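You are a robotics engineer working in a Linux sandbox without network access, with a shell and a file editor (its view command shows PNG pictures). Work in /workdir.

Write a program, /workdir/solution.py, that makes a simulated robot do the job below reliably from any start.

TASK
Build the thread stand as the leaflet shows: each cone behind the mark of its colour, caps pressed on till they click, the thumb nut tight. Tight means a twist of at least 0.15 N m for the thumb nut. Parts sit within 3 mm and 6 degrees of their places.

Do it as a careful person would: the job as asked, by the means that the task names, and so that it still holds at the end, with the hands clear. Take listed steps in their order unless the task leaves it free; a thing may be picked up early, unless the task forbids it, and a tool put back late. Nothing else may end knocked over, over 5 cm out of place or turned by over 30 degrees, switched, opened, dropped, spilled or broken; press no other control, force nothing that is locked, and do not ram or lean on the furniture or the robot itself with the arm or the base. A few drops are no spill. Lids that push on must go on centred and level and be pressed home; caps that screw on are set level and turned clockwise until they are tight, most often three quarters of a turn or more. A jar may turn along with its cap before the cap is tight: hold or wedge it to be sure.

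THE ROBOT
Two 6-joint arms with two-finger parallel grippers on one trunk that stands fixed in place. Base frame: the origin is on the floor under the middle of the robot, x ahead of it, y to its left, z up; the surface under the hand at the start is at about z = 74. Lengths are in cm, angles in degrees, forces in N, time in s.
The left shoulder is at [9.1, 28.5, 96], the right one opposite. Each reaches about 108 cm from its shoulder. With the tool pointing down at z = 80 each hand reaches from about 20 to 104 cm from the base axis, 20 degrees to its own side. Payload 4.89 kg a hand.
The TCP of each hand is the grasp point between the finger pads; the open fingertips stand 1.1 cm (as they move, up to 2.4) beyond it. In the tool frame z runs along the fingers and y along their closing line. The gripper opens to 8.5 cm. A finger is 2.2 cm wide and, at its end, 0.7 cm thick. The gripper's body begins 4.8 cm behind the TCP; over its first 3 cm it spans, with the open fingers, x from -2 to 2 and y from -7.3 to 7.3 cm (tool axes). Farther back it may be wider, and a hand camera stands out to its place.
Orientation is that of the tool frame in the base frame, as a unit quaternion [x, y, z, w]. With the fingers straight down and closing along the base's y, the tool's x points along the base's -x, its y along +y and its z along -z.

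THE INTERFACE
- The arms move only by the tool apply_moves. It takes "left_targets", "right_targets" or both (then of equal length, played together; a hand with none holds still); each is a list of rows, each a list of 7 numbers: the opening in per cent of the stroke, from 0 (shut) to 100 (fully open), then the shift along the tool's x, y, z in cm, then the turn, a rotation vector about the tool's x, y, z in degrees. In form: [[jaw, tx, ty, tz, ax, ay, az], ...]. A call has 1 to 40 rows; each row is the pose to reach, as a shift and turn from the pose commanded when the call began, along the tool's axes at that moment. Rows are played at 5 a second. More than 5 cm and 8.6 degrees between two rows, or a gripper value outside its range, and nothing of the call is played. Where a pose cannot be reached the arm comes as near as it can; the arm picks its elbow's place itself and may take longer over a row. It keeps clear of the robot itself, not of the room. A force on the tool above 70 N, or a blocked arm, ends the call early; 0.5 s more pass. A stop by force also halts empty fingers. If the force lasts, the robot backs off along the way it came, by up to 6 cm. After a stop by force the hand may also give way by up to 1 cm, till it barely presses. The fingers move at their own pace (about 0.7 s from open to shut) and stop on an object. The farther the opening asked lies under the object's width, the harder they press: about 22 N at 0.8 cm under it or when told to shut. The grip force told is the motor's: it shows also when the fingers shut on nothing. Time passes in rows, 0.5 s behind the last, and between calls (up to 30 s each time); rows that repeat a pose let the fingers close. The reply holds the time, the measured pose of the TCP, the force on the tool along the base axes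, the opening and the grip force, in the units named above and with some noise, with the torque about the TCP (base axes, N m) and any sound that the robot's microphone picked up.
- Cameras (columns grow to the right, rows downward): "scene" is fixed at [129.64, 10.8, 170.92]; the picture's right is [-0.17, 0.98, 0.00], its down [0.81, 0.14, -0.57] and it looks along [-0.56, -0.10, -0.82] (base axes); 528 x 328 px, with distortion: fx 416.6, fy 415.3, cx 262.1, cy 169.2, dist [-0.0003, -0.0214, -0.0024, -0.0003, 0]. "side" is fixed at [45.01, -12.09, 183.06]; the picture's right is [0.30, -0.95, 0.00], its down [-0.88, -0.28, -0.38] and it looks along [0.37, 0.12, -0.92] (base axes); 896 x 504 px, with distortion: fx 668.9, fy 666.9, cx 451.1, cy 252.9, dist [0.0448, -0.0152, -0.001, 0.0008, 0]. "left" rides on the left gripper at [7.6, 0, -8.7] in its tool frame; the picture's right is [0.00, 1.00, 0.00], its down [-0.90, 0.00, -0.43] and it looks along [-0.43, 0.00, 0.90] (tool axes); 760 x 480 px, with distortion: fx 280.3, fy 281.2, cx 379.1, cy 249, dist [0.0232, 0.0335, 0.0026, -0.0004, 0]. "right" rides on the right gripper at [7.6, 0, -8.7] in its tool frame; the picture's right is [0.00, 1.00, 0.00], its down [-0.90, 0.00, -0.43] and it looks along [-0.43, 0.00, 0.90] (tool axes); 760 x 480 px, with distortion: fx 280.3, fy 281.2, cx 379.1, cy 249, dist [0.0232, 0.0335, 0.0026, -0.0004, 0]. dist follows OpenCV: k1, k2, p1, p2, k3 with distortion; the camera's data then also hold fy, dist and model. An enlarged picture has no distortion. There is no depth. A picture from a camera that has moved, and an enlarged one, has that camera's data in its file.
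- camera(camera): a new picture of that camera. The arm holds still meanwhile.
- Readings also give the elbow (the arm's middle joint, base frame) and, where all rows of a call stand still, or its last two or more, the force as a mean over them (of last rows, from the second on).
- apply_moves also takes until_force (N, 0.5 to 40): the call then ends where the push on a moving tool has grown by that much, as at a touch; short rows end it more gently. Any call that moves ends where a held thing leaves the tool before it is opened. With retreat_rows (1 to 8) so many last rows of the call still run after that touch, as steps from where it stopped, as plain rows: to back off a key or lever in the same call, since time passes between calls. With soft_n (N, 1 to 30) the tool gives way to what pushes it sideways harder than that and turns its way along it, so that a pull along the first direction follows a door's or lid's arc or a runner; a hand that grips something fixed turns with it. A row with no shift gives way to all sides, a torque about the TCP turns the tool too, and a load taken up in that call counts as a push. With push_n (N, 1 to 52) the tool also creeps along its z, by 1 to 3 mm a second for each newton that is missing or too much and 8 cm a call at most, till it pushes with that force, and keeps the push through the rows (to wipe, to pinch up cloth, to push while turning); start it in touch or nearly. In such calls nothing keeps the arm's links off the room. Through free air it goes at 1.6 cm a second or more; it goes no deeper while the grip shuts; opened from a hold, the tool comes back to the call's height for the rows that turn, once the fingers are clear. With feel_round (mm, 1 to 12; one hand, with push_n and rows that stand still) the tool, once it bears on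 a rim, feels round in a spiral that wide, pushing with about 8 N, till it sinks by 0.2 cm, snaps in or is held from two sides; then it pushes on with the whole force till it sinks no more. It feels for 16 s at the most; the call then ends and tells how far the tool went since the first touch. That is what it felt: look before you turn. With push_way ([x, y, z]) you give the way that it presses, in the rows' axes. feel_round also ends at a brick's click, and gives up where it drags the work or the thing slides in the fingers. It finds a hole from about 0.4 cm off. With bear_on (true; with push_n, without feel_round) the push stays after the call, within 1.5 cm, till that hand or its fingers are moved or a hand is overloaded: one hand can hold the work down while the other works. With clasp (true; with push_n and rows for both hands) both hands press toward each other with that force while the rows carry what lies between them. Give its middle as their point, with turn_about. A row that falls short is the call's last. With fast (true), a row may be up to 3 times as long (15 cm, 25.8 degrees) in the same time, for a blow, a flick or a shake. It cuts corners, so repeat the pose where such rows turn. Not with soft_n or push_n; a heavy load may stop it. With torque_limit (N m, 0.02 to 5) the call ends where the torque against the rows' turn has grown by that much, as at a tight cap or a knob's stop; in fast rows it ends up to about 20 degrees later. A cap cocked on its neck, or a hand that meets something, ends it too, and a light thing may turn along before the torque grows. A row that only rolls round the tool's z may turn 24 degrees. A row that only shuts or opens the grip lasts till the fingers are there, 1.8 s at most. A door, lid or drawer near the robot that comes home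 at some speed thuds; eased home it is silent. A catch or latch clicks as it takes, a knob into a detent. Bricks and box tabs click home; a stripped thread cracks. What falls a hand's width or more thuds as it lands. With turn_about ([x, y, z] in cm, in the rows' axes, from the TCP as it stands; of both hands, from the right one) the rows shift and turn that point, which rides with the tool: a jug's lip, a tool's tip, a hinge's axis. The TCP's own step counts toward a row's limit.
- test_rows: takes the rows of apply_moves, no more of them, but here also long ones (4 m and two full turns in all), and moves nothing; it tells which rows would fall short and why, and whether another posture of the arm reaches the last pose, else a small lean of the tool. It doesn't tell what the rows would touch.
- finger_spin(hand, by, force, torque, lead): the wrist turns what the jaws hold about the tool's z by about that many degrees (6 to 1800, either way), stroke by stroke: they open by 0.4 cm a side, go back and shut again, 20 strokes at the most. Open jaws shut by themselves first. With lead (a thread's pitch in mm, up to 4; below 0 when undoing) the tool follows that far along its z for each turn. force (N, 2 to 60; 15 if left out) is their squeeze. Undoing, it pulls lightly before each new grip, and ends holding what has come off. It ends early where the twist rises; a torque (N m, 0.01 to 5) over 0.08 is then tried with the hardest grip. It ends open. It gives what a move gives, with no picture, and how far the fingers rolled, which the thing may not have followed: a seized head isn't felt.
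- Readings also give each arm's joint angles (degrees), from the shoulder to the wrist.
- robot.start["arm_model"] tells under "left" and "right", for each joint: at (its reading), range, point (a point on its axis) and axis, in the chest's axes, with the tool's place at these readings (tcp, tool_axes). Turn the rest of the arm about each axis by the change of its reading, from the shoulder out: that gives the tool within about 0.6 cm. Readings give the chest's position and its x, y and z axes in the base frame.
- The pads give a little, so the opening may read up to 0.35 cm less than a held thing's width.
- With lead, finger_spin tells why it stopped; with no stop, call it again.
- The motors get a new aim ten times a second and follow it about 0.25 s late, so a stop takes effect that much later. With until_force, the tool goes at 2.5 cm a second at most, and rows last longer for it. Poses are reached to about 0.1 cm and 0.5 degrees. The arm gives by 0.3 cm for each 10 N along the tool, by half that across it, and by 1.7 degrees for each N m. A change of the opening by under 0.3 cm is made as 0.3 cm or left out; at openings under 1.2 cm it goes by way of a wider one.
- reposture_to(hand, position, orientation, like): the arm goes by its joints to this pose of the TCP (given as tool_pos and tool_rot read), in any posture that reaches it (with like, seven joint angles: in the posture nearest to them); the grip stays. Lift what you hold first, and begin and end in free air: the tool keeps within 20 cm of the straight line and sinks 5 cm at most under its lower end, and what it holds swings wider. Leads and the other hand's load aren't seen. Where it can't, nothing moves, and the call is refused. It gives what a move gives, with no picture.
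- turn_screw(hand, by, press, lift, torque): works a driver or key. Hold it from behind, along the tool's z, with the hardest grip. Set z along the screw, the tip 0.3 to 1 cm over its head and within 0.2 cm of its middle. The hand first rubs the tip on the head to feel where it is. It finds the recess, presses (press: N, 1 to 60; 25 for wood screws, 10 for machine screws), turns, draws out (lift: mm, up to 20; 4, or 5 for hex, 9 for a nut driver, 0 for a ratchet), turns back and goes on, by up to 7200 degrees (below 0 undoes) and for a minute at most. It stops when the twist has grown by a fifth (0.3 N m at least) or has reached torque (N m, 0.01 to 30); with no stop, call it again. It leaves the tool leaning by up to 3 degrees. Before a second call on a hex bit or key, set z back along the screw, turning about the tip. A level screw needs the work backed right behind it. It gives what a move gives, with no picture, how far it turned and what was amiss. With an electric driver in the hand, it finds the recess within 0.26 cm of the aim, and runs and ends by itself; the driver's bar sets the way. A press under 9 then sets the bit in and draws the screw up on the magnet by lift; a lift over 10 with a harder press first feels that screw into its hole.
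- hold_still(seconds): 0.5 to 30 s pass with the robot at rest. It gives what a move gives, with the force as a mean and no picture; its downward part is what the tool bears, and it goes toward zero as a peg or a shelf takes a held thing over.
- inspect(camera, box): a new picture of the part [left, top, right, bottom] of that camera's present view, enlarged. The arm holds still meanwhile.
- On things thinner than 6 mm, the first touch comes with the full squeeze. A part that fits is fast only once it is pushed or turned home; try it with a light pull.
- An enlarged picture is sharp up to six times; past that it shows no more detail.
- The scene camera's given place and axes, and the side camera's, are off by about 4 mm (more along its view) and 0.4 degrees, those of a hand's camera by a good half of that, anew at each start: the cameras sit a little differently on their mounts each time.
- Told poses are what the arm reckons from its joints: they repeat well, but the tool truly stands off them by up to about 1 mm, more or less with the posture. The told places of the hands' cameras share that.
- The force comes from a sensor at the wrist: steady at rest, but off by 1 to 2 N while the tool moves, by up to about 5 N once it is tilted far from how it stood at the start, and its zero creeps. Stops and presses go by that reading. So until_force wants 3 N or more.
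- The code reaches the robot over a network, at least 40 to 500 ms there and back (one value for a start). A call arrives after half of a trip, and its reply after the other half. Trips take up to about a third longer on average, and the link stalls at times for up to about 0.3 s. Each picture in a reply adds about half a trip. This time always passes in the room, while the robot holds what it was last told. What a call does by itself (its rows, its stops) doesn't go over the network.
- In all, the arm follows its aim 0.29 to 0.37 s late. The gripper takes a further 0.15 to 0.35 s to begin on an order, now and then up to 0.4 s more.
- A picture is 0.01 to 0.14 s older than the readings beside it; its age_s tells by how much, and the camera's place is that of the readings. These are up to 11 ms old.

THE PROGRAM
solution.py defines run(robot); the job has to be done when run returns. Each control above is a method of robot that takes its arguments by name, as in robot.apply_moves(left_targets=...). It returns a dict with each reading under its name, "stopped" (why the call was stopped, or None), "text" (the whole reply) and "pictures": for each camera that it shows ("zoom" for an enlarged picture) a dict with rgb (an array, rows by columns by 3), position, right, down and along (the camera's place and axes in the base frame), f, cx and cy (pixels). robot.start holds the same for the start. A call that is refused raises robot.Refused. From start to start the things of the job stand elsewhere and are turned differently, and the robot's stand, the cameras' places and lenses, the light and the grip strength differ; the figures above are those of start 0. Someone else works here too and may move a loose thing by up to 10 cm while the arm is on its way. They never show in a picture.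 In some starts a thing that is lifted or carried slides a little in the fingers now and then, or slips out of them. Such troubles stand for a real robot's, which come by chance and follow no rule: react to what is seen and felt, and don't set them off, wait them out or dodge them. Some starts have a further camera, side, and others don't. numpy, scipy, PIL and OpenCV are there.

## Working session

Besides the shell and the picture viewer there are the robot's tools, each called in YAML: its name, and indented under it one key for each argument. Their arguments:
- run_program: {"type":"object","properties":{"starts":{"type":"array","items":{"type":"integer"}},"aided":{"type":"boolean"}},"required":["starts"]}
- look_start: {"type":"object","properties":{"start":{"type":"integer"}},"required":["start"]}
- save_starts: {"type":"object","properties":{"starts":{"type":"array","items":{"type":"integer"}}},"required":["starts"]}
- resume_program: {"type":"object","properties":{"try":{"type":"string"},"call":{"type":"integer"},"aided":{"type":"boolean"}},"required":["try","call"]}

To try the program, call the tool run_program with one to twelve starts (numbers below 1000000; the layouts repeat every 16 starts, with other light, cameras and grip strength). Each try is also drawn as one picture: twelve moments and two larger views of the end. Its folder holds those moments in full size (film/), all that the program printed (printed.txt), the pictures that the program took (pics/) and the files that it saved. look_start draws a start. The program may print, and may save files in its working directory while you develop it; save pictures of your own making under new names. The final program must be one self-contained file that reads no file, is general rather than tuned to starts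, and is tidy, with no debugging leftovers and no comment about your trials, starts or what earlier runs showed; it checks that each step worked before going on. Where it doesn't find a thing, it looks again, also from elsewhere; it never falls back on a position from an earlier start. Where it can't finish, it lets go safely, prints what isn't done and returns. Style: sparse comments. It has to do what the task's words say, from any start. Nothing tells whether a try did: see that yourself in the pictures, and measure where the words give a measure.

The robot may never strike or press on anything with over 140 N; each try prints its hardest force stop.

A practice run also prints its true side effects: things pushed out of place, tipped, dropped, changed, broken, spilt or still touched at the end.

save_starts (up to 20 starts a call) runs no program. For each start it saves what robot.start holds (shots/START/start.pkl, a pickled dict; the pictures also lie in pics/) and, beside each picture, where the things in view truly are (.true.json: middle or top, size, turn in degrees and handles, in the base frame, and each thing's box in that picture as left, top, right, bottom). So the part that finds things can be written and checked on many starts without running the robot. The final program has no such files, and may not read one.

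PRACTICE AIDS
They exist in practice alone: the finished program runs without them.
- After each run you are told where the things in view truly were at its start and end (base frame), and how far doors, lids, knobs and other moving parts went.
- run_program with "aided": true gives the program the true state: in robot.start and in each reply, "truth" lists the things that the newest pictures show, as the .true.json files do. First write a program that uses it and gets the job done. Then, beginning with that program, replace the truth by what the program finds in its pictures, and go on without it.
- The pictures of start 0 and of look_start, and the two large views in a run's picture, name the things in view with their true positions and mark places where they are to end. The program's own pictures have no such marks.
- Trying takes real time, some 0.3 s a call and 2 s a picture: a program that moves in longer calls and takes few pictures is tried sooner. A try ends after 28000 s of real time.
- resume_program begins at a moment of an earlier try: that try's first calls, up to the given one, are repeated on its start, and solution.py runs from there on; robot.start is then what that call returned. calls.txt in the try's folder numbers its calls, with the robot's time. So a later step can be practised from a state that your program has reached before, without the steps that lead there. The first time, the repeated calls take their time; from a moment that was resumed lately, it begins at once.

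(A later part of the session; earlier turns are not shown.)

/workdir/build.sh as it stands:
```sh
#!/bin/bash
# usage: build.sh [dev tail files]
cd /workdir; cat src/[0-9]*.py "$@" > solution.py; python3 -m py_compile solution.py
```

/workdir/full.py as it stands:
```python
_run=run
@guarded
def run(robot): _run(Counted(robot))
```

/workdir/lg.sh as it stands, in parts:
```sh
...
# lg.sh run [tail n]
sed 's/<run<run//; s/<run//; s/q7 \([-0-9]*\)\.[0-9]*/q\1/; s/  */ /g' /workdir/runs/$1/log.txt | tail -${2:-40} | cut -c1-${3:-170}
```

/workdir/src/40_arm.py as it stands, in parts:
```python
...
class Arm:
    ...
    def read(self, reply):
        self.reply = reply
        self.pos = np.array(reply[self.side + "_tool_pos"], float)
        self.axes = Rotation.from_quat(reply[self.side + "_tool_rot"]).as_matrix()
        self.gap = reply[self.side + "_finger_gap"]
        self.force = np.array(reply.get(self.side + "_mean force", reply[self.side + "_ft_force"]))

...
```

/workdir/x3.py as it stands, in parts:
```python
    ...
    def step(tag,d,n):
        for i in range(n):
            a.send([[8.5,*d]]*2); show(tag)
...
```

run_program:
  starts: [160,161,162,163,164,165,167,172]

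```text
start 160: the program ran to its end; ended at 980 s after 524 calls; force stops 0; side effects: none; picture: runs/016_start160/film.png
truly, at the start (base frame, cm): thread stand base middle [90.4, -6.1, 79.1], turned -91.0 degrees; cone cup middle [71.2, 19.0, 75.1], turned -82.0 degrees; cone holder middle [70.2, 26.8, 75.9], turned -82.0 degrees; yellow overlocker cone middle [89.3, -32.5, 77.9], turned -93.0 degrees; cone cup middle [79.7, 28.0, 75.1], turned -82.0 degrees; cone holder middle [80.7, 20.2, 75.9], turned -82.0 degrees; red overlocker cone middle [90.2, 21.5, 77.9], turned -82.0 degrees; cone cup middle [70.1, -31.4, 75.1], turned -93.0 degrees; cone holder middle [79.7, -32.0, 75.9], turned -93.0 degrees; green overlocker cone middle [88.3, -48.3, 77.9], turned -93.0 degrees; cone cup middle [79.2, -39.8, 75.1], turned -93.0 degrees; cone holder middle [69.6, -39.3, 75.9], turned -93.0 degrees; blue overlocker cone middle [88.2, 37.1, 77.9], turned -82.0 degrees; square mast middle [66.0, -7.1, 75.0], turned 44.0 degrees; thread guide middle [71.7, -6.8, 75.1], turned 95.0 degrees; cone cap middle [78.6, 35.9, 75.4], turned -82.0 degrees
truly, at the end (base frame, cm): thread stand base middle [90.4, -6.1, 79.1], turned -90.0 degrees; cone cup middle [88.8, -2.2, 76.2], turned -78.0 degrees; cone holder middle [88.9, 5.6, 77.4], turned -94.0 degrees; yellow overlocker cone middle [88.8, 5.5, 79.4], turned -68.0 degrees; cone cup middle [88.9, 5.6, 76.2], turned -96.0 degrees; cone holder middle [88.7, -2.2, 77.4], turned -99.0 degrees; red overlocker cone middle [88.7, -2.1, 79.4], turned -95.0 degrees; cone cup middle [88.7, -10.0, 76.2], turned -76.0 degrees; cone holder middle [88.7, -10.0, 77.4], turned -82.0 degrees; green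 overlocker cone middle [88.7, -10.1, 79.4], turned -66.0 degrees; cone cup middle [88.7, -17.8, 76.2], turned -78.0 degrees; cone holder middle [88.6, -17.8, 77.4], turned -76.0 degrees; blue overlocker cone middle [88.6, -17.8, 79.4], turned -119.0 degrees; square mast middle [94.6, -6.1, 85.3], turned 0.0 degrees; thread guide middle [91.2, -6.1, 93.0], turned -90.0 degrees; cone cap middle [88.8, 5.6, 83.9], turned -103.0 degrees
The thread stand is built.

start 161: the program ran to its end; ended at 1199 s after 516 calls; force stops 0; side effects: none; picture: runs/016_start161/film.png
truly, at the start (base frame, cm): thread stand base middle [87.8, -5.4, 79.1], turned -91.0 degrees; cone cup middle [71.4, 16.6, 75.1], turned -90.0 degrees; cone holder middle [71.4, 24.5, 75.9], turned -90.0 degrees; yellow overlocker cone middle [88.9, -29.2, 77.9], turned -92.0 degrees; cone cup middle [81.0, 24.5, 75.1], turned -90.0 degrees; cone holder middle [81.0, 16.6, 75.9], turned -90.0 degrees; red overlocker cone middle [90.6, 16.6, 77.9], turned -90.0 degrees; cone cup middle [69.7, -28.6, 75.1], turned -92.0 degrees; cone holder middle [79.3, -28.9, 75.9], turned -92.0 degrees; green overlocker cone middle [88.4, -45.0, 77.9], turned -92.0 degrees; cone cup middle [79.1, -36.8, 75.1], turned -92.0 degrees; cone holder middle [69.5, -36.5, 75.9], turned -92.0 degrees; blue overlocker cone middle [90.6, 32.4, 77.9], turned -90.0 degrees; square mast middle [67.9, -5.9, 75.0], turned 38.0 degrees; thread guide middle [73.5, -6.0, 75.1], turned 90.0 degrees; cone cap middle [81.0, 32.4, 75.4], turned -90.0 degrees
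truly, at the end (base frame, cm): thread stand base middle [87.8, -5.4, 79.1], turned -91.0 degrees; cone cup middle [86.1, -1.5, 76.2], turned -86.0 degrees; cone holder middle [86.2, 6.3, 77.4], turned -106.0 degrees; yellow overlocker cone middle [86.2, 6.4, 79.4], turned -67.0 degrees; cone cup middle [86.3, 6.3, 76.2], turned -102.0 degrees; cone holder middle [86.1, -1.5, 77.4], turned -98.0 degrees; red overlocker cone middle [86.1, -1.5, 79.4], turned -103.0 degrees; cone cup middle [86.1, -9.3, 76.2], turned -80.0 degrees; cone holder middle [86.1, -9.3, 77.4], turned -76.0 degrees; green overlocker cone middle [86.1, -9.3, 79.4], turned -67.0 degrees; cone cup middle [86.0, -17.1, 76.2], turned -79.0 degrees; cone holder middle [86.0, -17.1, 77.4], turned -79.0 degrees; blue overlocker cone middle [85.9, -17.1, 79.4], turned -118.0 degrees; square mast middle [91.9, -5.5, 85.3], turned 0.0 degrees; thread guide middle [88.6, -5.3, 93.1], turned -92.0 degrees; cone cap middle [86.2, 6.3, 83.9], turned -108.0 degrees
The thread stand is built.

start 162: the program ran to its end; ended at 1268 s after 628 calls; force stops 0; side effects: none; picture: runs/016_start162/film.png
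truly, at the start (base frame, cm): thread stand base middle [87.8, -16.2, 79.1], turned -89.0 degrees; cone cup middle [70.0, 8.0, 75.1], turned -87.0 degrees; cone holder middle [69.6, 15.9, 75.9], turned -87.0 degrees; yellow overlocker cone middle [89.8, -42.3, 77.9], turned -99.0 degrees; cone cup middle [79.2, 16.3, 75.1], turned -87.0 degrees; cone holder middle [79.6, 8.4, 75.9], turned -87.0 degrees; red overlocker cone middle [89.1, 8.9, 77.9], turned -87.0 degrees; cone cup middle [70.8, -39.3, 75.1], turned -99.0 degrees; cone holder middle [80.3, -40.8, 75.9], turned -99.0 degrees; green overlocker cone middle [87.3, -57.9, 77.9], turned -99.0 degrees; cone cup middle [79.1, -48.6, 75.1], turned -99.0 degrees; cone holder middle [69.6, -47.1, 75.9], turned -99.0 degrees; blue overlocker cone middle [88.4, 24.7, 77.9], turned -87.0 degrees; square mast middle [66.8, -15.5, 75.0], turned 41.0 degrees; thread guide middle [72.5, -15.4, 75.1], turned 92.0 degrees; cone cap middle [78.8, 24.2, 75.4], turned -87.0 degrees
truly, at the end (base frame, cm): thread stand base middle [87.9, -16.2, 79.1], turned -89.0 degrees; cone cup middle [86.1, -12.3, 76.2], turned -75.0 degrees; cone holder middle [86.0, -4.5, 77.4], turned -99.0 degrees; yellow overlocker cone middle [85.9, -4.5, 79.4], turned -75.0 degrees; cone cup middle [86.0, -4.6, 76.2], turned -100.0 degrees; cone holder middle [86.1, -12.4, 77.4], turned -99.0 degrees; red overlocker cone middle [86.1, -12.4, 79.4], turned -87.0 degrees; cone cup middle [86.3, -20.2, 76.2], turned -83.0 degrees; cone holder middle [86.3, -20.1, 77.4], turned -83.0 degrees; green overlocker cone middle [86.3, -20.1, 79.4], turned -59.0 degrees; cone cup middle [86.4, -27.9, 76.2], turned -83.0 degrees; cone holder middle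 [86.4, -28.0, 77.4], turned -86.0 degrees; blue overlocker cone middle [86.4, -28.0, 79.4], turned -122.0 degrees; square mast middle [92.0, -16.1, 85.3], turned 1.0 degrees; thread guide middle [88.6, -16.2, 93.0], turned -89.0 degrees; cone cap middle [85.9, -4.5, 83.9], turned -110.0 degrees
Trying again: the right arm was stopped: stopped in row 6 (right hand): the held thing left the tool; the commanded pose is now the measured one.
The thread stand is built.

start 163: the program ran to its end; ended at 1324 s after 597 calls; force stops 0; side effects: none; picture: runs/016_start163/film.png
truly, at the start (base frame, cm): thread stand base middle [92.8, -11.7, 79.1], turned -93.0 degrees; cone cup middle [74.5, 15.5, 75.1], turned -92.0 degrees; cone holder middle [74.8, 23.4, 75.9], turned -92.0 degrees; yellow overlocker cone middle [95.5, -36.9, 77.9], turned -88.0 degrees; cone cup middle [84.4, 23.1, 75.1], turned -92.0 degrees; cone holder middle [84.1, 15.2, 75.9], turned -92.0 degrees; red overlocker cone middle [93.7, 15.0, 77.9], turned -92.0 degrees; cone cup middle [76.3, -37.5, 75.1], turned -88.0 degrees; cone holder middle [85.9, -37.2, 75.9], turned -88.0 degrees; green overlocker cone middle [95.9, -52.7, 77.9], turned -88.0 degrees; cone cup middle [86.1, -45.1, 75.1], turned -88.0 degrees; cone holder middle [76.5, -45.4, 75.9], turned -88.0 degrees; blue overlocker cone middle [94.2, 30.8, 77.9], turned -92.0 degrees; square mast middle [71.1, -13.4, 75.0], turned 37.0 degrees; thread guide middle [76.7, -13.7, 75.1], turned 89.0 degrees; cone cap middle [84.6, 31.0, 75.4], turned -92.0 degrees
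truly, at the end (base frame, cm): thread stand base middle [92.8, -11.7, 79.1], turned -92.0 degrees; cone cup middle [91.3, -7.7, 76.2], turned -95.0 degrees; cone holder middle [91.6, 0.0, 77.4], turned -107.0 degrees; yellow overlocker cone middle [91.6, 0.1, 79.4], turned -64.0 degrees; cone cup middle [91.7, 0.1, 76.2], turned -104.0 degrees; cone holder middle [91.3, -7.8, 77.4], turned -104.0 degrees; red overlocker cone middle [91.3, -7.8, 79.4], turned -103.0 degrees; cone cup middle [91.0, -15.6, 76.2], turned -73.0 degrees; cone holder middle [91.0, -15.5, 77.4], turned -77.0 degrees; green overlocker cone middle [91.0, -15.6, 79.4], turned -60.0 degrees; cone cup middle [90.7, -23.3, 76.2], turned -44.0 degrees; cone holder middle [90.6, -23.3, 77.4], turned -74.0 degrees; blue overlocker cone middle [90.6, -23.3, 79.4], turned -132.0 degrees; square mast middle [96.9, -11.8, 85.3], turned -2.0 degrees; thread guide middle [93.6, -11.6, 93.1], turned -94.0 degrees; cone cap middle [91.6, 0.1, 83.9], turned -112.0 degrees
Trying again: the guide sticks on the mast.
Trying again: the guide is no longer in its place.
Trying again: the right arm did not get to its place.
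The thread stand is built.

start 164: the program ran to its end; ended at 1085 s after 532 calls; force stops 0; side effects: none; picture: runs/016_start164/film.png
truly, at the start (base frame, cm): thread stand base middle [89.1, -0.7, 79.1], turned -94.0 degrees; cone cup middle [69.9, 26.7, 75.1], turned -97.0 degrees; cone holder middle [70.8, 34.6, 75.9], turned -97.0 degrees; yellow overlocker cone middle [88.4, -27.5, 77.9], turned -94.0 degrees; cone cup middle [80.3, 33.5, 75.1], turned -97.0 degrees; cone holder middle [79.4, 25.6, 75.9], turned -97.0 degrees; red overlocker cone middle [89.0, 24.5, 77.9], turned -97.0 degrees; cone cup middle [69.3, -26.1, 75.1], turned -94.0 degrees; cone holder middle [78.9, -26.8, 75.9], turned -94.0 degrees; green overlocker cone middle [87.3, -43.3, 77.9], turned -94.0 degrees; cone cup middle [78.3, -34.7, 75.1], turned -94.0 degrees; cone holder middle [68.7, -34.0, 75.9], turned -94.0 degrees; blue overlocker cone middle [90.8, 40.2, 77.9], turned -97.0 degrees; square mast middle [67.0, -0.7, 75.0], turned 42.0 degrees; thread guide middle [72.7, -0.5, 75.1], turned 94.0 degrees; cone cap middle [81.2, 41.3, 75.4], turned -97.0 degrees
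truly, at the end (base frame, cm): thread stand base middle [89.1, -0.7, 79.1], turned -94.0 degrees; cone cup middle [88.3, 11.1, 76.2], turned -108.0 degrees; cone holder middle [88.3, 11.1, 77.4], turned -111.0 degrees; yellow overlocker cone middle [88.3, 11.1, 79.4], turned -74.0 degrees; cone cup middle [87.7, 3.3, 76.2], turned -139.0 degrees; cone holder middle [87.7, 3.3, 77.4], turned -109.0 degrees; red overlocker cone middle [87.7, 3.3, 79.4], turned -108.0 degrees; cone cup middle [87.1, -4.4, 76.2], turned -82.0 degrees; cone holder middle [87.1, -4.4, 77.4], turned -78.0 degrees; green overlocker cone middle [87.1, -4.3, 79.4], turned -74.0 degrees; cone cup middle [86.5, -12.2, 76.2], turned -81.0 degrees; cone holder middle [86.5, -12.2, 77.4], turned -78.0 degrees; blue overlocker cone middle [86.5, -12.2, 79.4], turned -132.0 degrees; square mast middle [93.2, -1.0, 85.3], turned -4.0 degrees; thread guide middle [89.8, -0.7, 93.1], turned -96.0 degrees; cone cap middle [88.3, 11.1, 83.9], turned -116.0 degrees
Trying again: the left arm did not get to its place.
The thread stand is built.

start 165: the program ran to its end; ended at 1144 s after 544 calls; force stops 0; side effects: none; picture: runs/016_start165/film.png
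truly, at the start (base frame, cm): thread stand base middle [89.3, -1.4, 79.1], turned -85.0 degrees; cone cup middle [68.8, 26.3, 75.1], turned -98.0 degrees; cone holder middle [69.9, 34.1, 75.9], turned -98.0 degrees; yellow overlocker cone middle [89.1, -25.5, 77.9], turned -92.0 degrees; cone cup middle [79.4, 32.7, 75.1], turned -98.0 degrees; cone holder middle [78.3, 24.9, 75.9], turned -98.0 degrees; red overlocker cone middle [87.8, 23.5, 77.9], turned -98.0 degrees; cone cup middle [70.0, -24.8, 75.1], turned -92.0 degrees; cone holder middle [79.5, -25.2, 75.9], turned -92.0 degrees; green overlocker cone middle [88.6, -41.3, 77.9], turned -92.0 degrees; cone cup middle [79.3, -33.1, 75.1], turned -92.0 degrees; cone holder middle [69.7, -32.7, 75.9], turned -92.0 degrees; blue overlocker cone middle [90.1, 39.2, 77.9], turned -98.0 degrees; square mast middle [67.6, 0.4, 75.0], turned 38.0 degrees; thread guide middle [73.3, 0.2, 75.1], turned 89.0 degrees; cone cap middle [80.6, 40.5, 75.4], turned -98.0 degrees
truly, at the end (base frame, cm): thread stand base middle [89.3, -1.4, 79.1], turned -85.0 degrees; cone cup middle [86.6, 10.2, 76.2], turned -110.0 degrees; cone holder middle [86.6, 10.1, 77.4], turned -117.0 degrees; yellow overlocker cone middle [86.7, 10.2, 79.4], turned -72.0 degrees; cone cup middle [87.3, 2.3, 76.2], turned -130.0 degrees; cone holder middle [87.3, 2.4, 77.4], turned -115.0 degrees; red overlocker cone middle [87.4, 2.3, 79.4], turned -107.0 degrees; cone cup middle [88.0, -5.4, 76.2], turned -75.0 degrees; cone holder middle [88.0, -5.4, 77.4], turned -76.0 degrees; green overlocker cone middle [88.0, -5.4, 79.4], turned -65.0 degrees; cone cup middle [88.7, -13.2, 76.2], turned -76.0 degrees; cone holder middle [88.7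, -13.2, 77.4], turned -80.0 degrees; blue overlocker cone middle [88.7, -13.2, 79.4], turned -127.0 degrees; square mast middle [93.4, -1.0, 85.3], turned 5.0 degrees; thread guide middle [90.0, -1.2, 93.1], turned -87.0 degrees; cone cap middle [86.6, 10.1, 83.9], turned -122.0 degrees
The thread stand is built.

start 167: the program ran to its end; ended at 1267 s after 534 calls; force stops 0; side effects: none; picture: runs/016_start167/film.png
truly, at the start (base frame, cm): thread stand base middle [90.0, -11.5, 79.1], turned -90.0 degrees; cone cup middle [68.5, 13.2, 75.1], turned -87.0 degrees; cone holder middle [68.1, 21.1, 75.9], turned -87.0 degrees; yellow overlocker cone middle [87.6, -35.2, 77.9], turned -87.0 degrees; cone cup middle [77.7, 21.6, 75.1], turned -87.0 degrees; cone holder middle [78.1, 13.7, 75.9], turned -87.0 degrees; red overlocker cone middle [87.7, 14.2, 77.9], turned -87.0 degrees; cone cup middle [68.5, -36.2, 75.1], turned -87.0 degrees; cone holder middle [78.0, -35.7, 75.9], turned -87.0 degrees; green overlocker cone middle [88.5, -51.0, 77.9], turned -87.0 degrees; cone cup middle [78.5, -43.6, 75.1], turned -87.0 degrees; cone holder middle [68.9, -44.1, 75.9], turned -87.0 degrees; blue overlocker cone middle [86.9, 29.9, 77.9], turned -87.0 degrees; square mast middle [65.9, -11.8, 75.0], turned 44.0 degrees; thread guide middle [71.5, -11.4, 75.1], turned 95.0 degrees; cone cap middle [77.3, 29.5, 75.4], turned -87.0 degrees
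truly, at the end (base frame, cm): thread stand base middle [90.1, -11.5, 79.1], turned -90.0 degrees; cone cup middle [88.4, -7.6, 76.2], turned -79.0 degrees; cone holder middle [88.3, 0.2, 77.4], turned -98.0 degrees; yellow overlocker cone middle [88.2, 0.2, 79.4], turned -63.0 degrees; cone cup middle [88.3, 0.2, 76.2], turned -99.0 degrees; cone holder middle [88.3, -7.6, 77.4], turned -100.0 degrees; red overlocker cone middle [88.3, -7.5, 79.4], turned -91.0 degrees; cone cup middle [88.4, -15.3, 76.2], turned -71.0 degrees; cone holder middle [88.4, -15.4, 77.4], turned -74.0 degrees; green overlocker cone middle [88.4, -15.3, 79.4], turned -55.0 degrees; cone cup middle [88.5, -23.2, 76.2], turned -43.0 degrees; cone holder middle [88.5, -23.2, 77.4], turned -76.0 degrees; blue overlocker cone middle [88.5, -23.2, 79.4], turned -131.0 degrees; square mast middle [94.2, -11.4, 85.3], turned 1.0 degrees; thread guide middle [90.9, -11.4, 93.1], turned -90.0 degrees; cone cap middle [88.3, 0.2, 83.9], turned -108.0 degrees
The thread stand is built.

start 172: the program ran to its end; ended at 1178 s after 566 calls; force stops 0; side effects: none; picture: runs/016_start172/film.png
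truly, at the start (base frame, cm): thread stand base middle [92.8, -5.6, 79.1], turned -89.0 degrees; cone cup middle [75.1, 18.5, 75.1], turned -93.0 degrees; cone holder middle [75.5, 26.4, 75.9], turned -93.0 degrees; yellow overlocker cone middle [94.2, -32.8, 77.9], turned -85.0 degrees; cone cup middle [85.1, 25.9, 75.1], turned -93.0 degrees; cone holder middle [84.7, 18.0, 75.9], turned -93.0 degrees; red overlocker cone middle [94.3, 17.6, 77.9], turned -93.0 degrees; cone cup middle [75.1, -34.4, 75.1], turned -85.0 degrees; cone holder middle [84.6, -33.6, 75.9], turned -85.0 degrees; green overlocker cone middle [95.5, -48.5, 77.9], turned -85.0 degrees; cone cup middle [85.3, -41.5, 75.1], turned -85.0 degrees; cone holder middle [75.7, -42.3, 75.9], turned -85.0 degrees; blue overlocker cone middle [95.0, 33.4, 77.9], turned -93.0 degrees; square mast middle [71.9, -7.9, 75.0], turned 41.0 degrees; thread guide middle [77.5, -7.8, 75.1], turned 93.0 degrees; cone cap middle [85.5, 33.8, 75.4], turned -93.0 degrees
truly, at the end (base frame, cm): thread stand base middle [92.8, -5.6, 79.1], turned -89.0 degrees; cone cup middle [91.1, -1.7, 76.2], turned -89.0 degrees; cone holder middle [90.9, 6.1, 77.4], turned -105.0 degrees; yellow overlocker cone middle [90.9, 6.1, 79.4], turned -63.0 degrees; cone cup middle [90.9, 6.2, 76.2], turned -102.0 degrees; cone holder middle [91.1, -1.7, 77.4], turned -106.0 degrees; red overlocker cone middle [91.1, -1.7, 79.4], turned -101.0 degrees; cone cup middle [91.2, -9.5, 76.2], turned -66.0 degrees; cone holder middle [91.2, -9.5, 77.4], turned -76.0 degrees; green overlocker cone middle [91.2, -9.5, 79.4], turned -57.0 degrees; cone cup middle [91.4, -17.3, 76.2], turned -43.0 degrees; cone holder middle [91.3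, -17.3, 77.4], turned -75.0 degrees; blue overlocker cone middle [91.3, -17.3, 79.4], turned -125.0 degrees; square mast middle [97.0, -5.5, 85.3], turned -89.0 degrees; thread guide middle [93.6, -5.4, 93.1], turned -91.0 degrees; cone cap middle [90.9, 6.1, 83.9], turned -111.0 degrees
Trying again: the right arm was stopped: stopped in row 8 (right hand): the held thing left the tool; the commanded pose is now the measured one.
The thread stand is built.
```

```bash
cd /workdir; for d in runs/016_*; do echo $d; cat $d/printed.txt | head -12; done
```

```text
runs/016_start160
The thread stand is built.
runs/016_start161
The thread stand is built.
runs/016_start162
Trying again: the right arm was stopped: stopped in row 6 (right hand): the held thing left the tool; the commanded pose is now the measured one.
The thread stand is built.
runs/016_start163
Trying again: the guide sticks on the mast.
Trying again: the guide is no longer in its place.
Trying again: the right arm did not get to its place.
The thread stand is built.
runs/016_start164
Trying again: the left arm did not get to its place.
The thread stand is built.
runs/016_start165
The thread stand is built.
runs/016_start167
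The thread stand is built.
runs/016_start172
Trying again: the right arm was stopped: stopped in row 8 (right hand): the held thing left the tool; the commanded pose is now the measured one.
The thread stand is built.
```

```bash
cd /workdir
cat > st.py <<'EOF'
import sys,glob,re,numpy as np,collections
np.set_printoptions(precision=2,suppress=True,linewidth=200)
S=collections.defaultdict(list)
def nums(l): return [float(x) for x in re.findall(r'-?\d+\.?\d*(?:e-?\d+)?',l)]
for d in sorted(glob.glob(f'runs/{sys.argv[1]}_*')):
    L=open(d+'/log.txt').read().split('\n'); step=''; kind=''; out=[]; clock=0
    for i,l in enumerate(L):
        if l.startswith('  . '): clock=nums(l)[0]
        if l.startswith('====='): step=l[6:]; kind=step.split()[-1] if 'pin' not in step else step.split()[1]
        elif l.startswith('held'):
            n=nums(l); x=n[6:12]; S['held '+l.split()[1]].append(n[-1])
            if max(abs(x[0]),abs(x[2]))>.25 or abs(x[4])>2: out.append(f'{clock:.0f} {step}: slide {x[0]:.2f} {x[2]:.2f} sw {x[4]:.1f} f {n[-1]:.2f}')
        elif l.startswith('sight'): S['top '+kind].append(nums(l)[-1])
        elif l.startswith('socket'): S['socket'].append(nums(l)[-1])
        elif l.startswith('take'): S['take '+kind].append(nums(l)[-1])
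        elif l.startswith('locate'): S['locate '+kind].append(nums(l)[-1])
        elif l.startswith('sits'):
            n=nums(l); S['sits f '+kind].append(n[-1]); S['sits z '+kind].append(n[2])
            if n[-1]<.3 or n[2]>.4: out.append(f'{clock:.0f} {step}: {l}')
        elif l.startswith('seated'):
            n=nums(l); S['seated '+kind].append(n[2])
            if n[2]>.4: out.append(f'{clock:.0f} {step}: {l}')
        elif l.startswith('entered'):
            if nums(l)[0]>0: out.append(f'{clock:.0f} {step}: {l}')
        elif l.startswith('click False') or l.startswith('SETBACK') or 'Error' in l: out.append(f'{clock:.0f} {step}: {l[:110]}')
        elif l.startswith('twists'):
            n=nums(l)
            if len(n)>2 or n[1]>.2: out.append(f'{clock:.0f} {l}')
            else: S['free twist'].append(n[1])
        if 'heard' in l and 'snap' not in l: out.append(f'{clock:.0f} {step}: '+l[l.index('heard'):][:60])
    print(d[5:]); [print('   ',o) for o in out]
if len(sys.argv)>2:
  for k in sorted(S): a=np.array(S[k]); print(f'{k:16s} n{len(a):3d} min {a.min():.2f} p10 {np.percentile(a,10):.2f} med {np.median(a):.2f} max {a.max():.2f}')
EOF
python3 st.py 016 a
```

```text
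016_start160
    43 the cup on pin 1: slide -0.02 0.05 sw 2.5 f 0.75
    128 the cup on pin 2: seated cup [ 0.02 -0.02  6.95]
    196 the holder on pin 1: slide -0.06 -0.05 sw 4.2 f 0.73
    269 the holder on pin 2: slide -0.06 -0.07 sw 5.4 f 0.63
    274 the holder on pin 2: seated holder [ 0.   -0.    7.03]
    571 the cap on pin 2: slide -0.03 0.32 sw 2.7 f 0.43
    576 the cap on pin 2: seated cap [-0.01  0.01  0.53]
    577 the cap on pin 2: seated cap [ 0.01 -0.01  0.51]
    578 the cap on pin 2: seated cap [0.02 0.01 0.47]
    613 the cap on pin 3: slide 0.02 0.07 sw 2.2 f 0.47
    820 twists 230.00 [0.1  0.14 0.14 0.14 0.19 0.18 0.18 0.14 0.22 0.21 0.21 0.17 0.17]
    823 tightening the thumb nut: sits nut [0.29 0.03 0.53] 0.44
    867 twists 820.00 [0.08 0.1  0.15 0.11 0.09 0.11 0.09 0.16 0.17 0.17 0.15 0.14 0.18]
    905 twists 1050.00 [0.08 0.09 0.12 0.11 0.15 0.13 0.21 0.22 0.22 0.19 0.22 0.21 0.21]
    909 tightening the thumb nut: sits nut [-0.1  -0.03  0.41] 0.56
    941 twists 1525.00 [0.08 0.09 0.11 0.11 0.13 0.13 0.16 0.14 0.13 0.12 0.14 0.17 0.15]
    968 twists 1640.00 [0.08 0.16 0.15 0.14 0.11 0.17 0.15 0.15 0.16 0.16 0.21 0.18 0.17]
016_start161
    136 the cup on pin 2: slide -0.01 0.01 sw 3.4 f 0.78
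    221 the holder on pin 1: slide -0.07 -0.01 sw 4.2 f 0.64
    233 the holder on pin 1: seated holder [-0.01 -0.02  0.61]
    357 the holder on pin 3: seated holder [-0.   -0.02  5.05]
    552 the cap on pin 1: slide -0.04 0.04 sw -3.1 f 0.48
    816 the thread guide: slide 0.10 -0.28 sw 0.2 f 0.68
    980 twists 605.00 [0.11 0.08 0.08 0.08 0.13 0.12 0.13 0.11 0.16 0.18 0.16 0.2  0.17]
    1027 twists 968.00 [0.1  0.1  0.08 0.07]
    1084 twists 1452.00 [0.1  0.06]
    1185 twists 2299.00 [0.23 0.29]
016_start162
    299 the holder on pin 2: entered 1 [-0.02  0.02 -0.85]
    528 the cone on pin 3: SETBACK the right arm was stopped: stopped in row 6 (right hand): the held thing left the tool; the commanded 
    698 the cap on pin 2: slide 0.05 0.32 sw 3.1 f 0.47
    705 the cap on pin 2: seated cap [-0.05 -0.    0.55]
    706 the cap on pin 2: seated cap [-0.05 -0.01  0.55]
    708 the cap on pin 2: seated cap [-0.04 -0.01  0.53]
    746 the cap on pin 3: slide 0.06 0.15 sw 2.9 f 0.41
    811 the mast: entered 1 [ 0.02 -0.04 -0.03]
    823 the mast: entered 2 [-0.16  0.01 -0.99]
    969 twists 142.00 [0.19 0.21 0.22 0.2  0.19 0.25 0.28]
    973 tightening the thumb nut: sits nut [ 0.2  -0.09  0.63] 0.38
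    990 twists 502.00 [0.09 0.12 0.18 0.19 0.21 0.18 0.24 0.23 0.3 ]
    994 tightening the thumb nut: sits nut [ 0.06 -0.05  0.62] 0.53
    1010 twists 862.00 [0.14 0.17 0.14 0.15 0.22 0.22 0.22 0.31]
    1014 tightening the thumb nut: sits nut [0.18 0.02 0.62] 0.42
    1040 twists 1364.00 [0.15 0.16 0.2  0.24 0.26]
    1044 tightening the thumb nut: sits nut [ 0.01 -0.05  0.62] 0.55
    1059 twists 1724.00 [0.08 0.16 0.15 0.17 0.18 0.19 0.28]
    1063 tightening the thumb nut: sits nut [-0.01 -0.06  0.6 ] 0.52
    1077 twists 2084.00 [0.08 0.15 0.21 0.21 0.21 0.25 0.31]
    1081 tightening the thumb nut: sits nut [-0.04 -0.    0.6 ] 0.48
    1102 twists 2444.00 [0.15 0.13 0.14 0.21 0.21 0.15 0.22 0.22 0.19 0.22 0.26 0.26]
    1107 tightening the thumb nut: sits nut [-0.05 -0.04  0.6 ] 0.57
    1150 twists 3088.00 [0.09 0.19 0.15 0.18 0.22 0.24 0.27]
    1154 tightening the thumb nut: sits nut [0.04 0.09 0.5 ] 0.62
    1198 twists 3732.00 [0.14 0.17 0.18 0.13 0.21 0.26 0.29]
    1202 tightening the thumb nut: sits nut [0.06 0.07 0.42] 0.67
    1219 twists 4092.00 [0.1  0.12 0.15 0.2  0.17 0.22 0.25 0.24 0.34]
    1223 tightening the thumb nut: sits nut [-0.01  0.06  0.41] 0.51
    1255 twists 4594.00 [0.11 0.08 0.17 0.23 0.21 0.22 0.23 0.21 0.32]
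016_start163
    203 the holder on pin 1: slide -0.07 -0.09 sw 4.3 f 0.68
    214 the holder on pin 1: seated holder [-0.01  0.01  3.21]
    801 the thread guide: slide 0.03 -0.06 sw -5.4 f 0.73
    808 the thread guide: seated guide [-0.05 -0.02  0.52]
    810 the thread guide: seated guide [-0.08 -0.02  0.49]
    811 the thread guide: seated guide [-0.06  0.03  0.47]
    811 the thread guide: SETBACK the guide sticks on the mast
    877 the thread guide: SETBACK the guide is no longer in its place
    939 the thread guide: slide 0.00 0.38 sw -4.8 f 0.76
    998 tightening the thumb nut: SETBACK the right arm did not get to its place
    1037 twists 0.00 [ 0.07 -0.03]
    1059 twists 116.00 [0.08 0.1  0.16 0.12 0.12 0.05]
    1087 twists 348.00 [0.08 0.01]
    1154 twists 928.00 [0.08 0.05]
    1312 twists 2320.00 [0.18 0.34]
016_start164
    122 the cup on pin 2: slide -0.01 0.02 sw 3.0 f 0.76
    306 the holder on pin 3: slide -0.04 -0.06 sw 4.6 f 0.55
    526 the cap on pin 4: slide -0.03 0.42 sw 0.1 f 0.50
    530 the cap on pin 4: seated cap [0.01 0.04 0.57]
    532 the cap on pin 4: seated cap [0.01 0.05 0.58]
    533 the cap on pin 4: seated cap [0.02 0.04 0.58]
    774 tightening the thumb nut: SETBACK the left arm did not get to its place
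    906 twists 872.00 [0.08 0.12 0.05]
    1072 twists 2398.00 [0.42]
016_start165
    44 the cup on pin 1: slide 0.01 -0.01 sw -2.2 f 0.86
    563 the cap on pin 4: entered 1 [-0.01  0.03 -0.82]
    654 the cap on pin 3: entered 1 [ 0.02 -0.01 -0.15]
    666 the cap on pin 3: entered 2 [0.07 0.03 0.04]
    673 the cap on pin 3: entered 3 [-0.06 -0.01 -0.82]
    770 the thread guide: slide 0.09 -0.22 sw -5.8 f 0.78
    1081 twists 2034.00 [0.1  0.01]
    1132 twists 2486.00 [0.08 0.14 0.33]
016_start167
    49 the cup on pin 1: slide -0.04 0.00 sw -2.1 f 0.79
    106 the cup on pin 4: entered 1 [-0.03  0.   -0.84]
    244 the holder on pin 1: slide -0.08 -0.01 sw 4.5 f 0.71
    297 the holder on pin 4: slide -0.11 -0.17 sw 5.4 f 0.56
    301 the holder on pin 4: entered 1 [-0.01  0.05 -0.07]
    304 the holder on pin 4: slide 0.10 0.12 sw -6.2 f 0.73
    309 the holder on pin 4: entered 2 [ 0.03 -0.01 -0.76]
    311 the holder on pin 4: seated holder [-0.03 -0.03  6.89]
    346 the holder on pin 2: slide -0.05 -0.07 sw 4.2 f 0.71
    354 the holder on pin 2: seated holder [0.03 0.02 3.09]
    389 the holder on pin 3: slide -0.05 -0.04 sw 4.9 f 0.59
    401 the holder on pin 3: seated holder [-0.    0.01  2.37]
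    1253 twists 2413.00 [0.33]
016_start172
    233 the holder on pin 4: slide -0.01 0.02 sw 4.2 f 0.69
    307 the holder on pin 3: slide -0.08 -0.06 sw 4.0 f 0.66
    531 the cap on pin 1: slide 0.00 0.40 sw 0.9 f 0.46
    536 the cap on pin 1: seated cap [0.01 0.02 0.5 ]
    537 the cap on pin 1: seated cap [0.01 0.01 0.5 ]
    539 the cap on pin 1: seated cap [ 0.03 -0.01  0.48]
    692 the mast: heard: thud stopped in row 8 (right hand): the held thing le
    692 the mast: SETBACK the right arm was stopped: stopped in row 8 (right hand): the held thing left the tool; the commanded 
    754 the mast: slide 0.00 0.95 sw -1.1 f 0.70
    762 the mast: seated mast [-0.   -0.    0.89]
    763 the mast: seated mast [-0.03  0.01  0.89]
    765 the mast: seated mast [0.17 0.01 0.89]
    893 twists 107.00 [0.13 0.05]
    970 twists 749.00 [0.07 0.01]
    1021 twists 1070.00 [0.13 0.11 0.1  0.09 0.13 0.14 0.13 0.16 0.12 0.15 0.09 0.16 0.12]
    1131 twists 2033.00 [0.08 0.03]
    1166 twists 2354.00 [0.26]
free twist       n124 min -0.16 p10 -0.05 med 0.01 max 0.07
held cap         n 36 min 0.40 p10 0.42 med 0.48 max 0.56
held cone        n 32 min 0.63 p10 0.68 med 0.72 max 0.82
held cup         n 33 min 0.74 p10 0.77 med 0.82 max 0.88
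held guide       n  9 min 0.65 p10 0.66 med 0.73 max 0.78
held holder      n 35 min 0.55 p10 0.63 med 0.71 max 0.93
held mast        n 20 min 0.32 p10 0.63 med 0.80 max 0.95
held nut         n  8 min 0.37 p10 0.40 med 0.60 max 0.71
locate guide     n 10 min 0.67 p10 0.67 med 0.75 max 0.86
locate mast      n  9 min 0.63 p10 0.73 med 0.80 max 0.83
seated cap       n 40 min -0.13 p10 0.13 med 0.28 max 0.58
seated cone      n 32 min -0.22 p10 -0.16 med -0.07 max 0.10
seated cup       n 33 min -0.17 p10 -0.09 med -0.02 max 6.95
seated guide     n 11 min -0.31 p10 -0.22 med 0.11 max 0.52
seated holder    n 39 min -0.24 p10 -0.13 med -0.03 max 7.03
seated mast      n 10 min -0.13 p10 -0.12 med 0.05 max 0.89
sits f cap       n 32 min 0.57 p10 0.58 med 0.64 max 0.70
sits f cone      n 32 min 0.59 p10 0.63 med 0.82 max 0.94
sits f cup       n 32 min 0.64 p10 0.75 med 0.80 max 0.86
sits f holder    n 32 min 0.56 p10 0.61 med 0.66 max 0.76
sits f nut       n 20 min 0.38 p10 0.44 med 0.55 max 0.67
sits z cap       n 32 min -0.16 p10 -0.01 med 0.08 max 0.23
sits z cone      n 32 min -0.23 p10 -0.20 med -0.05 max 0.32
sits z cup       n 32 min -0.21 p10 -0.18 med -0.08 max 0.08
sits z holder    n 32 min -0.25 p10 -0.13 med -0.02 max 0.10
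sits z nut       n 20 min -0.01 p10 0.01 med 0.41 max 0.63
socket           n 10 min 0.70 p10 0.71 med 0.76 max 0.84
take guide       n 10 min 0.44 p10 0.49 med 0.66 max 0.85
take mast        n  9 min 0.69 p10 0.74 med 0.80 max 0.86
top cap          n 36 min 0.70 p10 0.72 med 0.83 max 0.95
top cone         n 32 min 0.35 p10 0.62 med 0.77 max 0.88
top cup          n 33 min 0.45 p10 0.69 med 0.82 max 0.95
top guide        n  9 min 0.55 p10 0.55 med 0.66 max 0.73
top holder       n 35 min 0.72 p10 0.80 med 0.90 max 1.00
top nut          n  8 min 0.36 p10 0.37 med 0.43 max 0.51
```

```bash
cd /workdir && for r in 160 162; do grep -h "^sits nut\|^sight" runs/016_start$r/log.txt | tail -2; done; grep -h "^sits nut" runs/016_start16[13457]/log.txt runs/016_start172/log.txt; awk '/===== the thumb nut/{f=1} f' runs/016_start162/log.txt | sed 's/<run<run//; s/<run//; s/<attempt//; s/q7 \([-0-9]*\)\.[0-9]*/q\1/; s/  */ /g' | awk '/sight/{f=1} f' | head -42 | cut -c1-150
```

```text
sits nut [-0.1  -0.03  0.41] 0.56
sits nut [0.06 0.06 0.33] 0.48
sits nut [-0.01  0.06  0.41] 0.51
sits nut [0.05 0.05 0.33] 0.60
sits nut [-0.05 -0.18 -0.01] 0.62
sits nut [-0.07  0.16  0.09] 0.50
sits nut [ 0.05 -0.17  0.01] 0.55
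sits nut [-0.08 -0.12  0.11] 0.55
sits nut [ 0.06 -0.03 -0.  ] 0.59
sits nut [0.16 0.05 0.02] 0.62
 . 920.10 r move<carry<sight [ 87.99 -15.62 100.02] [-8.3 39.9] g 2.67 F [-0.5 -1.6 -1.7] T 0.17 q-163
 PIC 91 right sight
held nut [0.05 0. 0. 0. 0. 0. ] [ 0.04 0.02 0.07 -0. 0. -0. ] 0.71
sight [ 0.01 0.02 -0.08] 40.05 0.71 [ 91.81 -16.19 95.2 ] 0.42
 . 922.30 r move<settle<enter [ 91.08 -16. 98.64] [-8.3 39.9] g 2.67 F [-0.5 -2.4 -1.8] T 0.22 q-164
 . 923.50 r move<settle<enter [ 91.17 -16.06 98.71] [-8.3 39.9] g 2.67 F [-0.4 -1.9 -1.8] T 0.20 q-164
 . 925.60 r probe<enter<set_nut [ 91.18 -16.07 97.53] [-8.3 39.9] g 2.67 F [ 0.2 -2.2 -1.8] T 0.19 q-164
entered 0 [ 0.05 -0. -0.54]
 . 927.30 r grip<release<set_nut [ 91.18 -16.07 97.54] [-8.3 39.9] g 4.19 F [ 0. -2.1 -1.5] T 0.21 q-164
 . 928.70 r move<rise<release [ 91.15 -16.07 99.62] [-8.3 39.9] g 4.19 F [-0.1 -2.4 -1.4] T 0.21 q-164
CHECKPOINT 1 445
===== tightening the thumb nut
 . 935.40 r move<tighten_nut [ 91.05 -16.36 101.77] [-173.8 -41.9] g 4.19 F [-0.4 -2.7 -0.8] T 0.24 q1
 . 938.70 r probe<tighten_nut [ 91.11 -16.32 96.79] [-173.7 -42. ] g 4.19 F [ 0.4 -2.2 -0.8] T 0.21 q1
 . 941.70 r move<tighten_nut [ 91.56 -16.95 96.76] [-103.1 -42. ] g 4.19 F [-1.2 -2.3 0.5] T -0.08 q-76
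 . 943.70 r grip<tighten_nut [ 91.56 -16.96 96.78] [-103.1 -41.9] g 2.81 F [-1. -2.1 0.6] T -0.08 q-76
 . 945.10 r move<tighten_nut [ 91.56 -16.87 96.78] [-111.1 -42. ] g 2.81 F [-1. -2.7 0. ] T -0.04 q-65
twists 0.00 [0.04]
 . 950.60 r tighten_nut [ 91.47 -15.55 96.77] [115.2 -41.9] g 2.77 F [0.7 1. 0.3] T 0.15 q81
 . 953.20 r grip<tighten_nut [ 91.46 -15.56 96.77] [115.1 -42. ] g 4.22 F [-0.5 0.2 -0.2] T 0.06 q81
 . 957.80 r move<tighten_nut [ 91.58 -16.89 96.81] [-110. -42.2] g 4.22 F [-1.5 -1.9 -0.7] T -0.09 q-67
 . 959.70 r grip<tighten_nut [ 91.58 -16.88 96.85] [-110. -42.2] g 2.67 F [-1.7 -2.1 -0.4] T -0.10 q-67
 . 961.10 r move<tighten_nut [ 91.44 -16.85 96.84] [-118.2 -42.3] g 2.67 F [ 0.5 -1.9 2.3] T 0.08 q-56
 . 962.40 r move<tighten_nut [ 91.43 -16.83 96.84] [-120.8 -42. ] g 2.67 F [ 1. -2.3 3.5] T 0.10 q-53
 . 963.70 r move<tighten_nut [ 91.35 -16.85 96.86] [-123.9 -42.1] g 2.67 F [ 1. -2.7 4.2] T 0.10 q-49
 . 964.90 r move<tighten_nut [ 91.35 -16.83 96.86] [-127.1 -42. ] g 2.67 F [ 0.2 -2. 3.9] T 0.09 q-45
 . 966.20 r move<tighten_nut [ 91.37 -16.79 96.85] [-129.8 -41.8] g 2.67 F [ 0. -2.8 5.6] T 0.08 q-42
 . 967.50 r move<tighten_nut [ 91.26 -16.74 96.84] [-133. -42.1] g 2.67 F [ 0.4 -3.3 8.4] T 0.13 q-38
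 . 968.70 r move<tighten_nut [ 91.28 -16.74 96.84] [-136.2 -42. ] g 2.67 F [ 1.1 -3. 7.3] T 0.16 q-35
twists 142.00 [0.19 0.21 0.22 0.2 0.19 0.25 0.28]
 . 970.80 r grip<tighten_nut [ 91.28 -16.74 96.85] [-136.1 -42. ] g 4.29 F [-0. -2.8 -0.1] T 0.14 q-35
 . 973.10 r move<tighten_nut [ 90.95 -16.17 96.38] [-174. -41.5] g 4.29 F [ 0.2 -2.3 -1.2] T 0.19 q2
 PIC 92 right sits
sits nut [ 0.2 -0.09 0.63] 0.38
 . 977.10 r move<tighten_nut [ 91.67 -16.96 96.78] [-103.4 -41.7] g 4.22 F [-1.3 -2. 0.2] T -0.10 q-76
 . 978.90 r grip<tighten_nut [ 91.67 -16.96 96.8 ] [-103.4 -41.7] g 2.67 F [-1.4 -1.9 0.4] T -0.10 q-76
 . 980.40 r move<tighten_nut [ 91.61 -16.94 96.78] [-110.7 -41.9] g 2.67 F [ 0.1 -3.8 -0.4] T -0.03 q-66
 . 981.70 r move<tighten_nut [ 91.46 -16.9 96.77] [-114. -42.] g 2.67 F [ 0.8 -3.9 0.4] T -0.01 q-61
 . 982.90 r move<tighten_nut [ 91.46 -16.94 96.77] [-117.1 -42.2] g 2.67 F [ 1.3 -3.9 0. ] T 0.05 q-57
 . 984.20 r move<tighten_nut [ 91.47 -16.7 96.77] [-120. -41.7] g 2.67 F [ 1.3 -4.6 -0.3] T 0.06 q-54
 . 985.40 r move<tighten_nut [ 91.43 -16.85 96.8 ] [-123. -42.1] g 2.67 F [ 1.2 -4.5 -0.1] T 0.08 q-50
 . 986.70 r move<tighten_nut [ 91.38 -16.88 96.81] [-126.2 -42. ] g 2.67 F [ 1.3 -3.8 -0.6] T 0.05 q-46
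```

```bash
cd /workdir && cat > ctx.sh <<'EOF'
#!/bin/bash
# ctx.sh run pattern before after
sed 's/<run<run//; s/<run//; s/<attempt//; s/q7 \([-0-9]*\)\.[0-9]*/q\1/; s/  */ /g; s/; the commanded.*//' /workdir/runs/$1/log.txt | grep -B${3:-4} -A${4:-0} -- "$2" | cut -c1-${5:-160}
EOF
chmod +x ctx.sh; ./ctx.sh 016_start163 "did not get" 5; ./ctx.sh 016_start164 "did not get" 5; ./ctx.sh 016_start162 "SETBACK" 6 1;  ./ctx.sh 016_start172 "SETBACK" 6 0; ./ctx.sh 016_start172 "^locate mast" 0 0; ./ctx.sh 016_start172 "^take" 0 0;  ./ctx.sh 016_start163 "^take\|^locate\|guide grip" 0 0
```

```text
 . 994.60 r move<rise<release [ 96.25 -11.79 99.63] [-4.2 40. ] g 4.20 F [-0.7 1.5 -1.7] T -0.12 q-166
CHECKPOINT 1 466
===== tightening the thumb nut
 . 997.00 r move<tighten_nut [ 91.53 -13.2 100.25] [-53.1 15.5] g 4.20 F [-0.5 -0.3 -0.6] T 0.02 q-113 right hand out of reach, approached as far as the arm can
 . 998.20 r move<tighten_nut [ 91.49 -13.16 100.17] [-53.9 15. ] g 4.20 F [-0.3 -0.3 -0.6] T 0.02 q-113 right hand out of reach, approached as far as the arm ca
SETBACK the right arm did not get to its place
 . 771.40 l move<rise<release [92.37 -0.82 99.62] [-3.8 40.1] g 4.17 F [-0.3 2.4 0. ] T -0.24 q-166
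CHECKPOINT 1 399
===== tightening the thumb nut
 . 773.30 l move<tighten_nut [ 88.99 0.8 100.05] [33.9 20.6] g 4.17 F [-0.1 1.4 -0.2] T -0.08 q-125 left hand out of reach, approached as far as the arm can: ro
 . 774.20 l move<tighten_nut [ 88.87 0.85 100.12] [34.8 20.1] g 4.17 F [-0.5 0.8 -0.1] T -0.05 q-124 left hand out of reach, approached as far as the arm can: r
SETBACK the left arm did not get to its place
 . 519.90 r probe<pick<fetch [ 86.98 -57.72 85.28] [-35.9 40.4] g 5.84 F [ 0.2 -1.4 -0.3] T 0.12 q-165
 PIC 53 right pick
 . 521.60 r move<settle<pick [ 86.84 -57.58 84.77] [-35.9 40.4] g 5.84 F [-0.2 -1.6 -0.3] T 0.16 q-165
 . 524.50 r probe<pick<fetch [ 86.84 -57.59 80.23] [-35.9 40.4] g 5.84 F [-0.3 -1.6 -0.4] T 0.15 q-165
 . 526.30 r grip<take<pick [ 86.83 -57.59 80.25] [-35.9 40.4] g 4.32 F [-0.3 -1.4 -0.1] T 0.14 q-165
 . 528.20 r move<rise<pick [ 86.89 -57.67 89.02] [-35.9 40.3] g 3.23 F [-0.3 -0.9 -1.1] T 0.09 q-165 stopped in row 6 (right hand): the held thing left the tool
SETBACK the right arm was stopped: stopped in row 6 (right hand): the held thing left the tool
 . 531.20 r move<park<let_go [ 53.99 -47.91 103.97] [-35.2 15.1] g 3.23 F [ 0.5 -0.1 -0.4] T 0.00 q-166
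take [71.32 1.93 75.06] 273.07 0.86
 . 684.60 r move<settle<pick_lying [ 72.04 -11.79 79.05] [93.3 45.1] g 2.13 F [-0.5 -1.1 -0.2] T -0.07 q85
 . 686.40 r probe<pick_lying<fit_mast [ 72.12 -11.78 77.1 ] [93.3 45.1] g 2.13 F [ 0. -1. -0.5] T 0.00 q85
 . 688.10 r grip<take<pick_lying [ 72.12 -11.78 77.08] [93.3 45.2] g 1.22 F [-0.2 -1. -0.4] T -0.09 q85
 . 689.80 r move<pick_lying<fit_mast [ 72.09 -11.78 80.13] [93.3 45.1] g 1.22 F [-0.2 -0.8 -1.6] T -0.05 q85
 . 691.80 r move<fit_mast [ 72.09 -11.77 93.85] [93.2 45. ] g 0.00 F [-0.5 -1.1 -0.2] T -0.07 q85 heard: thud stopped in row 8 (right hand): the held thing left
SETBACK the right arm was stopped: stopped in row 8 (right hand): the held thing left the tool
locate mast [71.25 1.91 75. ] 273.20 0.7962586
--
locate mast [70.55 -1.42 75. ] 277.75 0.8002373
take [71.32 1.93 75.06] 273.07 0.86
--
take [70.55 -1.42 75.04] 277.62 0.80
--
take [74.98 -7.9 74.43] 181.97 0.66
locate mast [71.41 -3.55 75. ] 268.46 0.63179016
--
take [71.27 -3.6 75.01] 268.63 0.69
--
locate guide [ 73.54 -13.71 74.41] 178.49 0.7140348
guide grip right 32.00 -2.81 -2.81
--
take [ 73.49 -13.65 74.44] 178.44 0.72
--
locate guide [ 73.45 -13.99 74.41] 217.72 0.6693865
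guide grip right 32.00 -1.75 -1.75
--
take [ 73.47 -14.06 74.37] 218.25 0.44
--
locate guide [ 73.45 -14.01 74.4 ] 217.76 0.67248476
guide grip right 32.00 -1.73 -1.73
--
take [ 73.47 -14.04 74.36] 218.32 0.50
```

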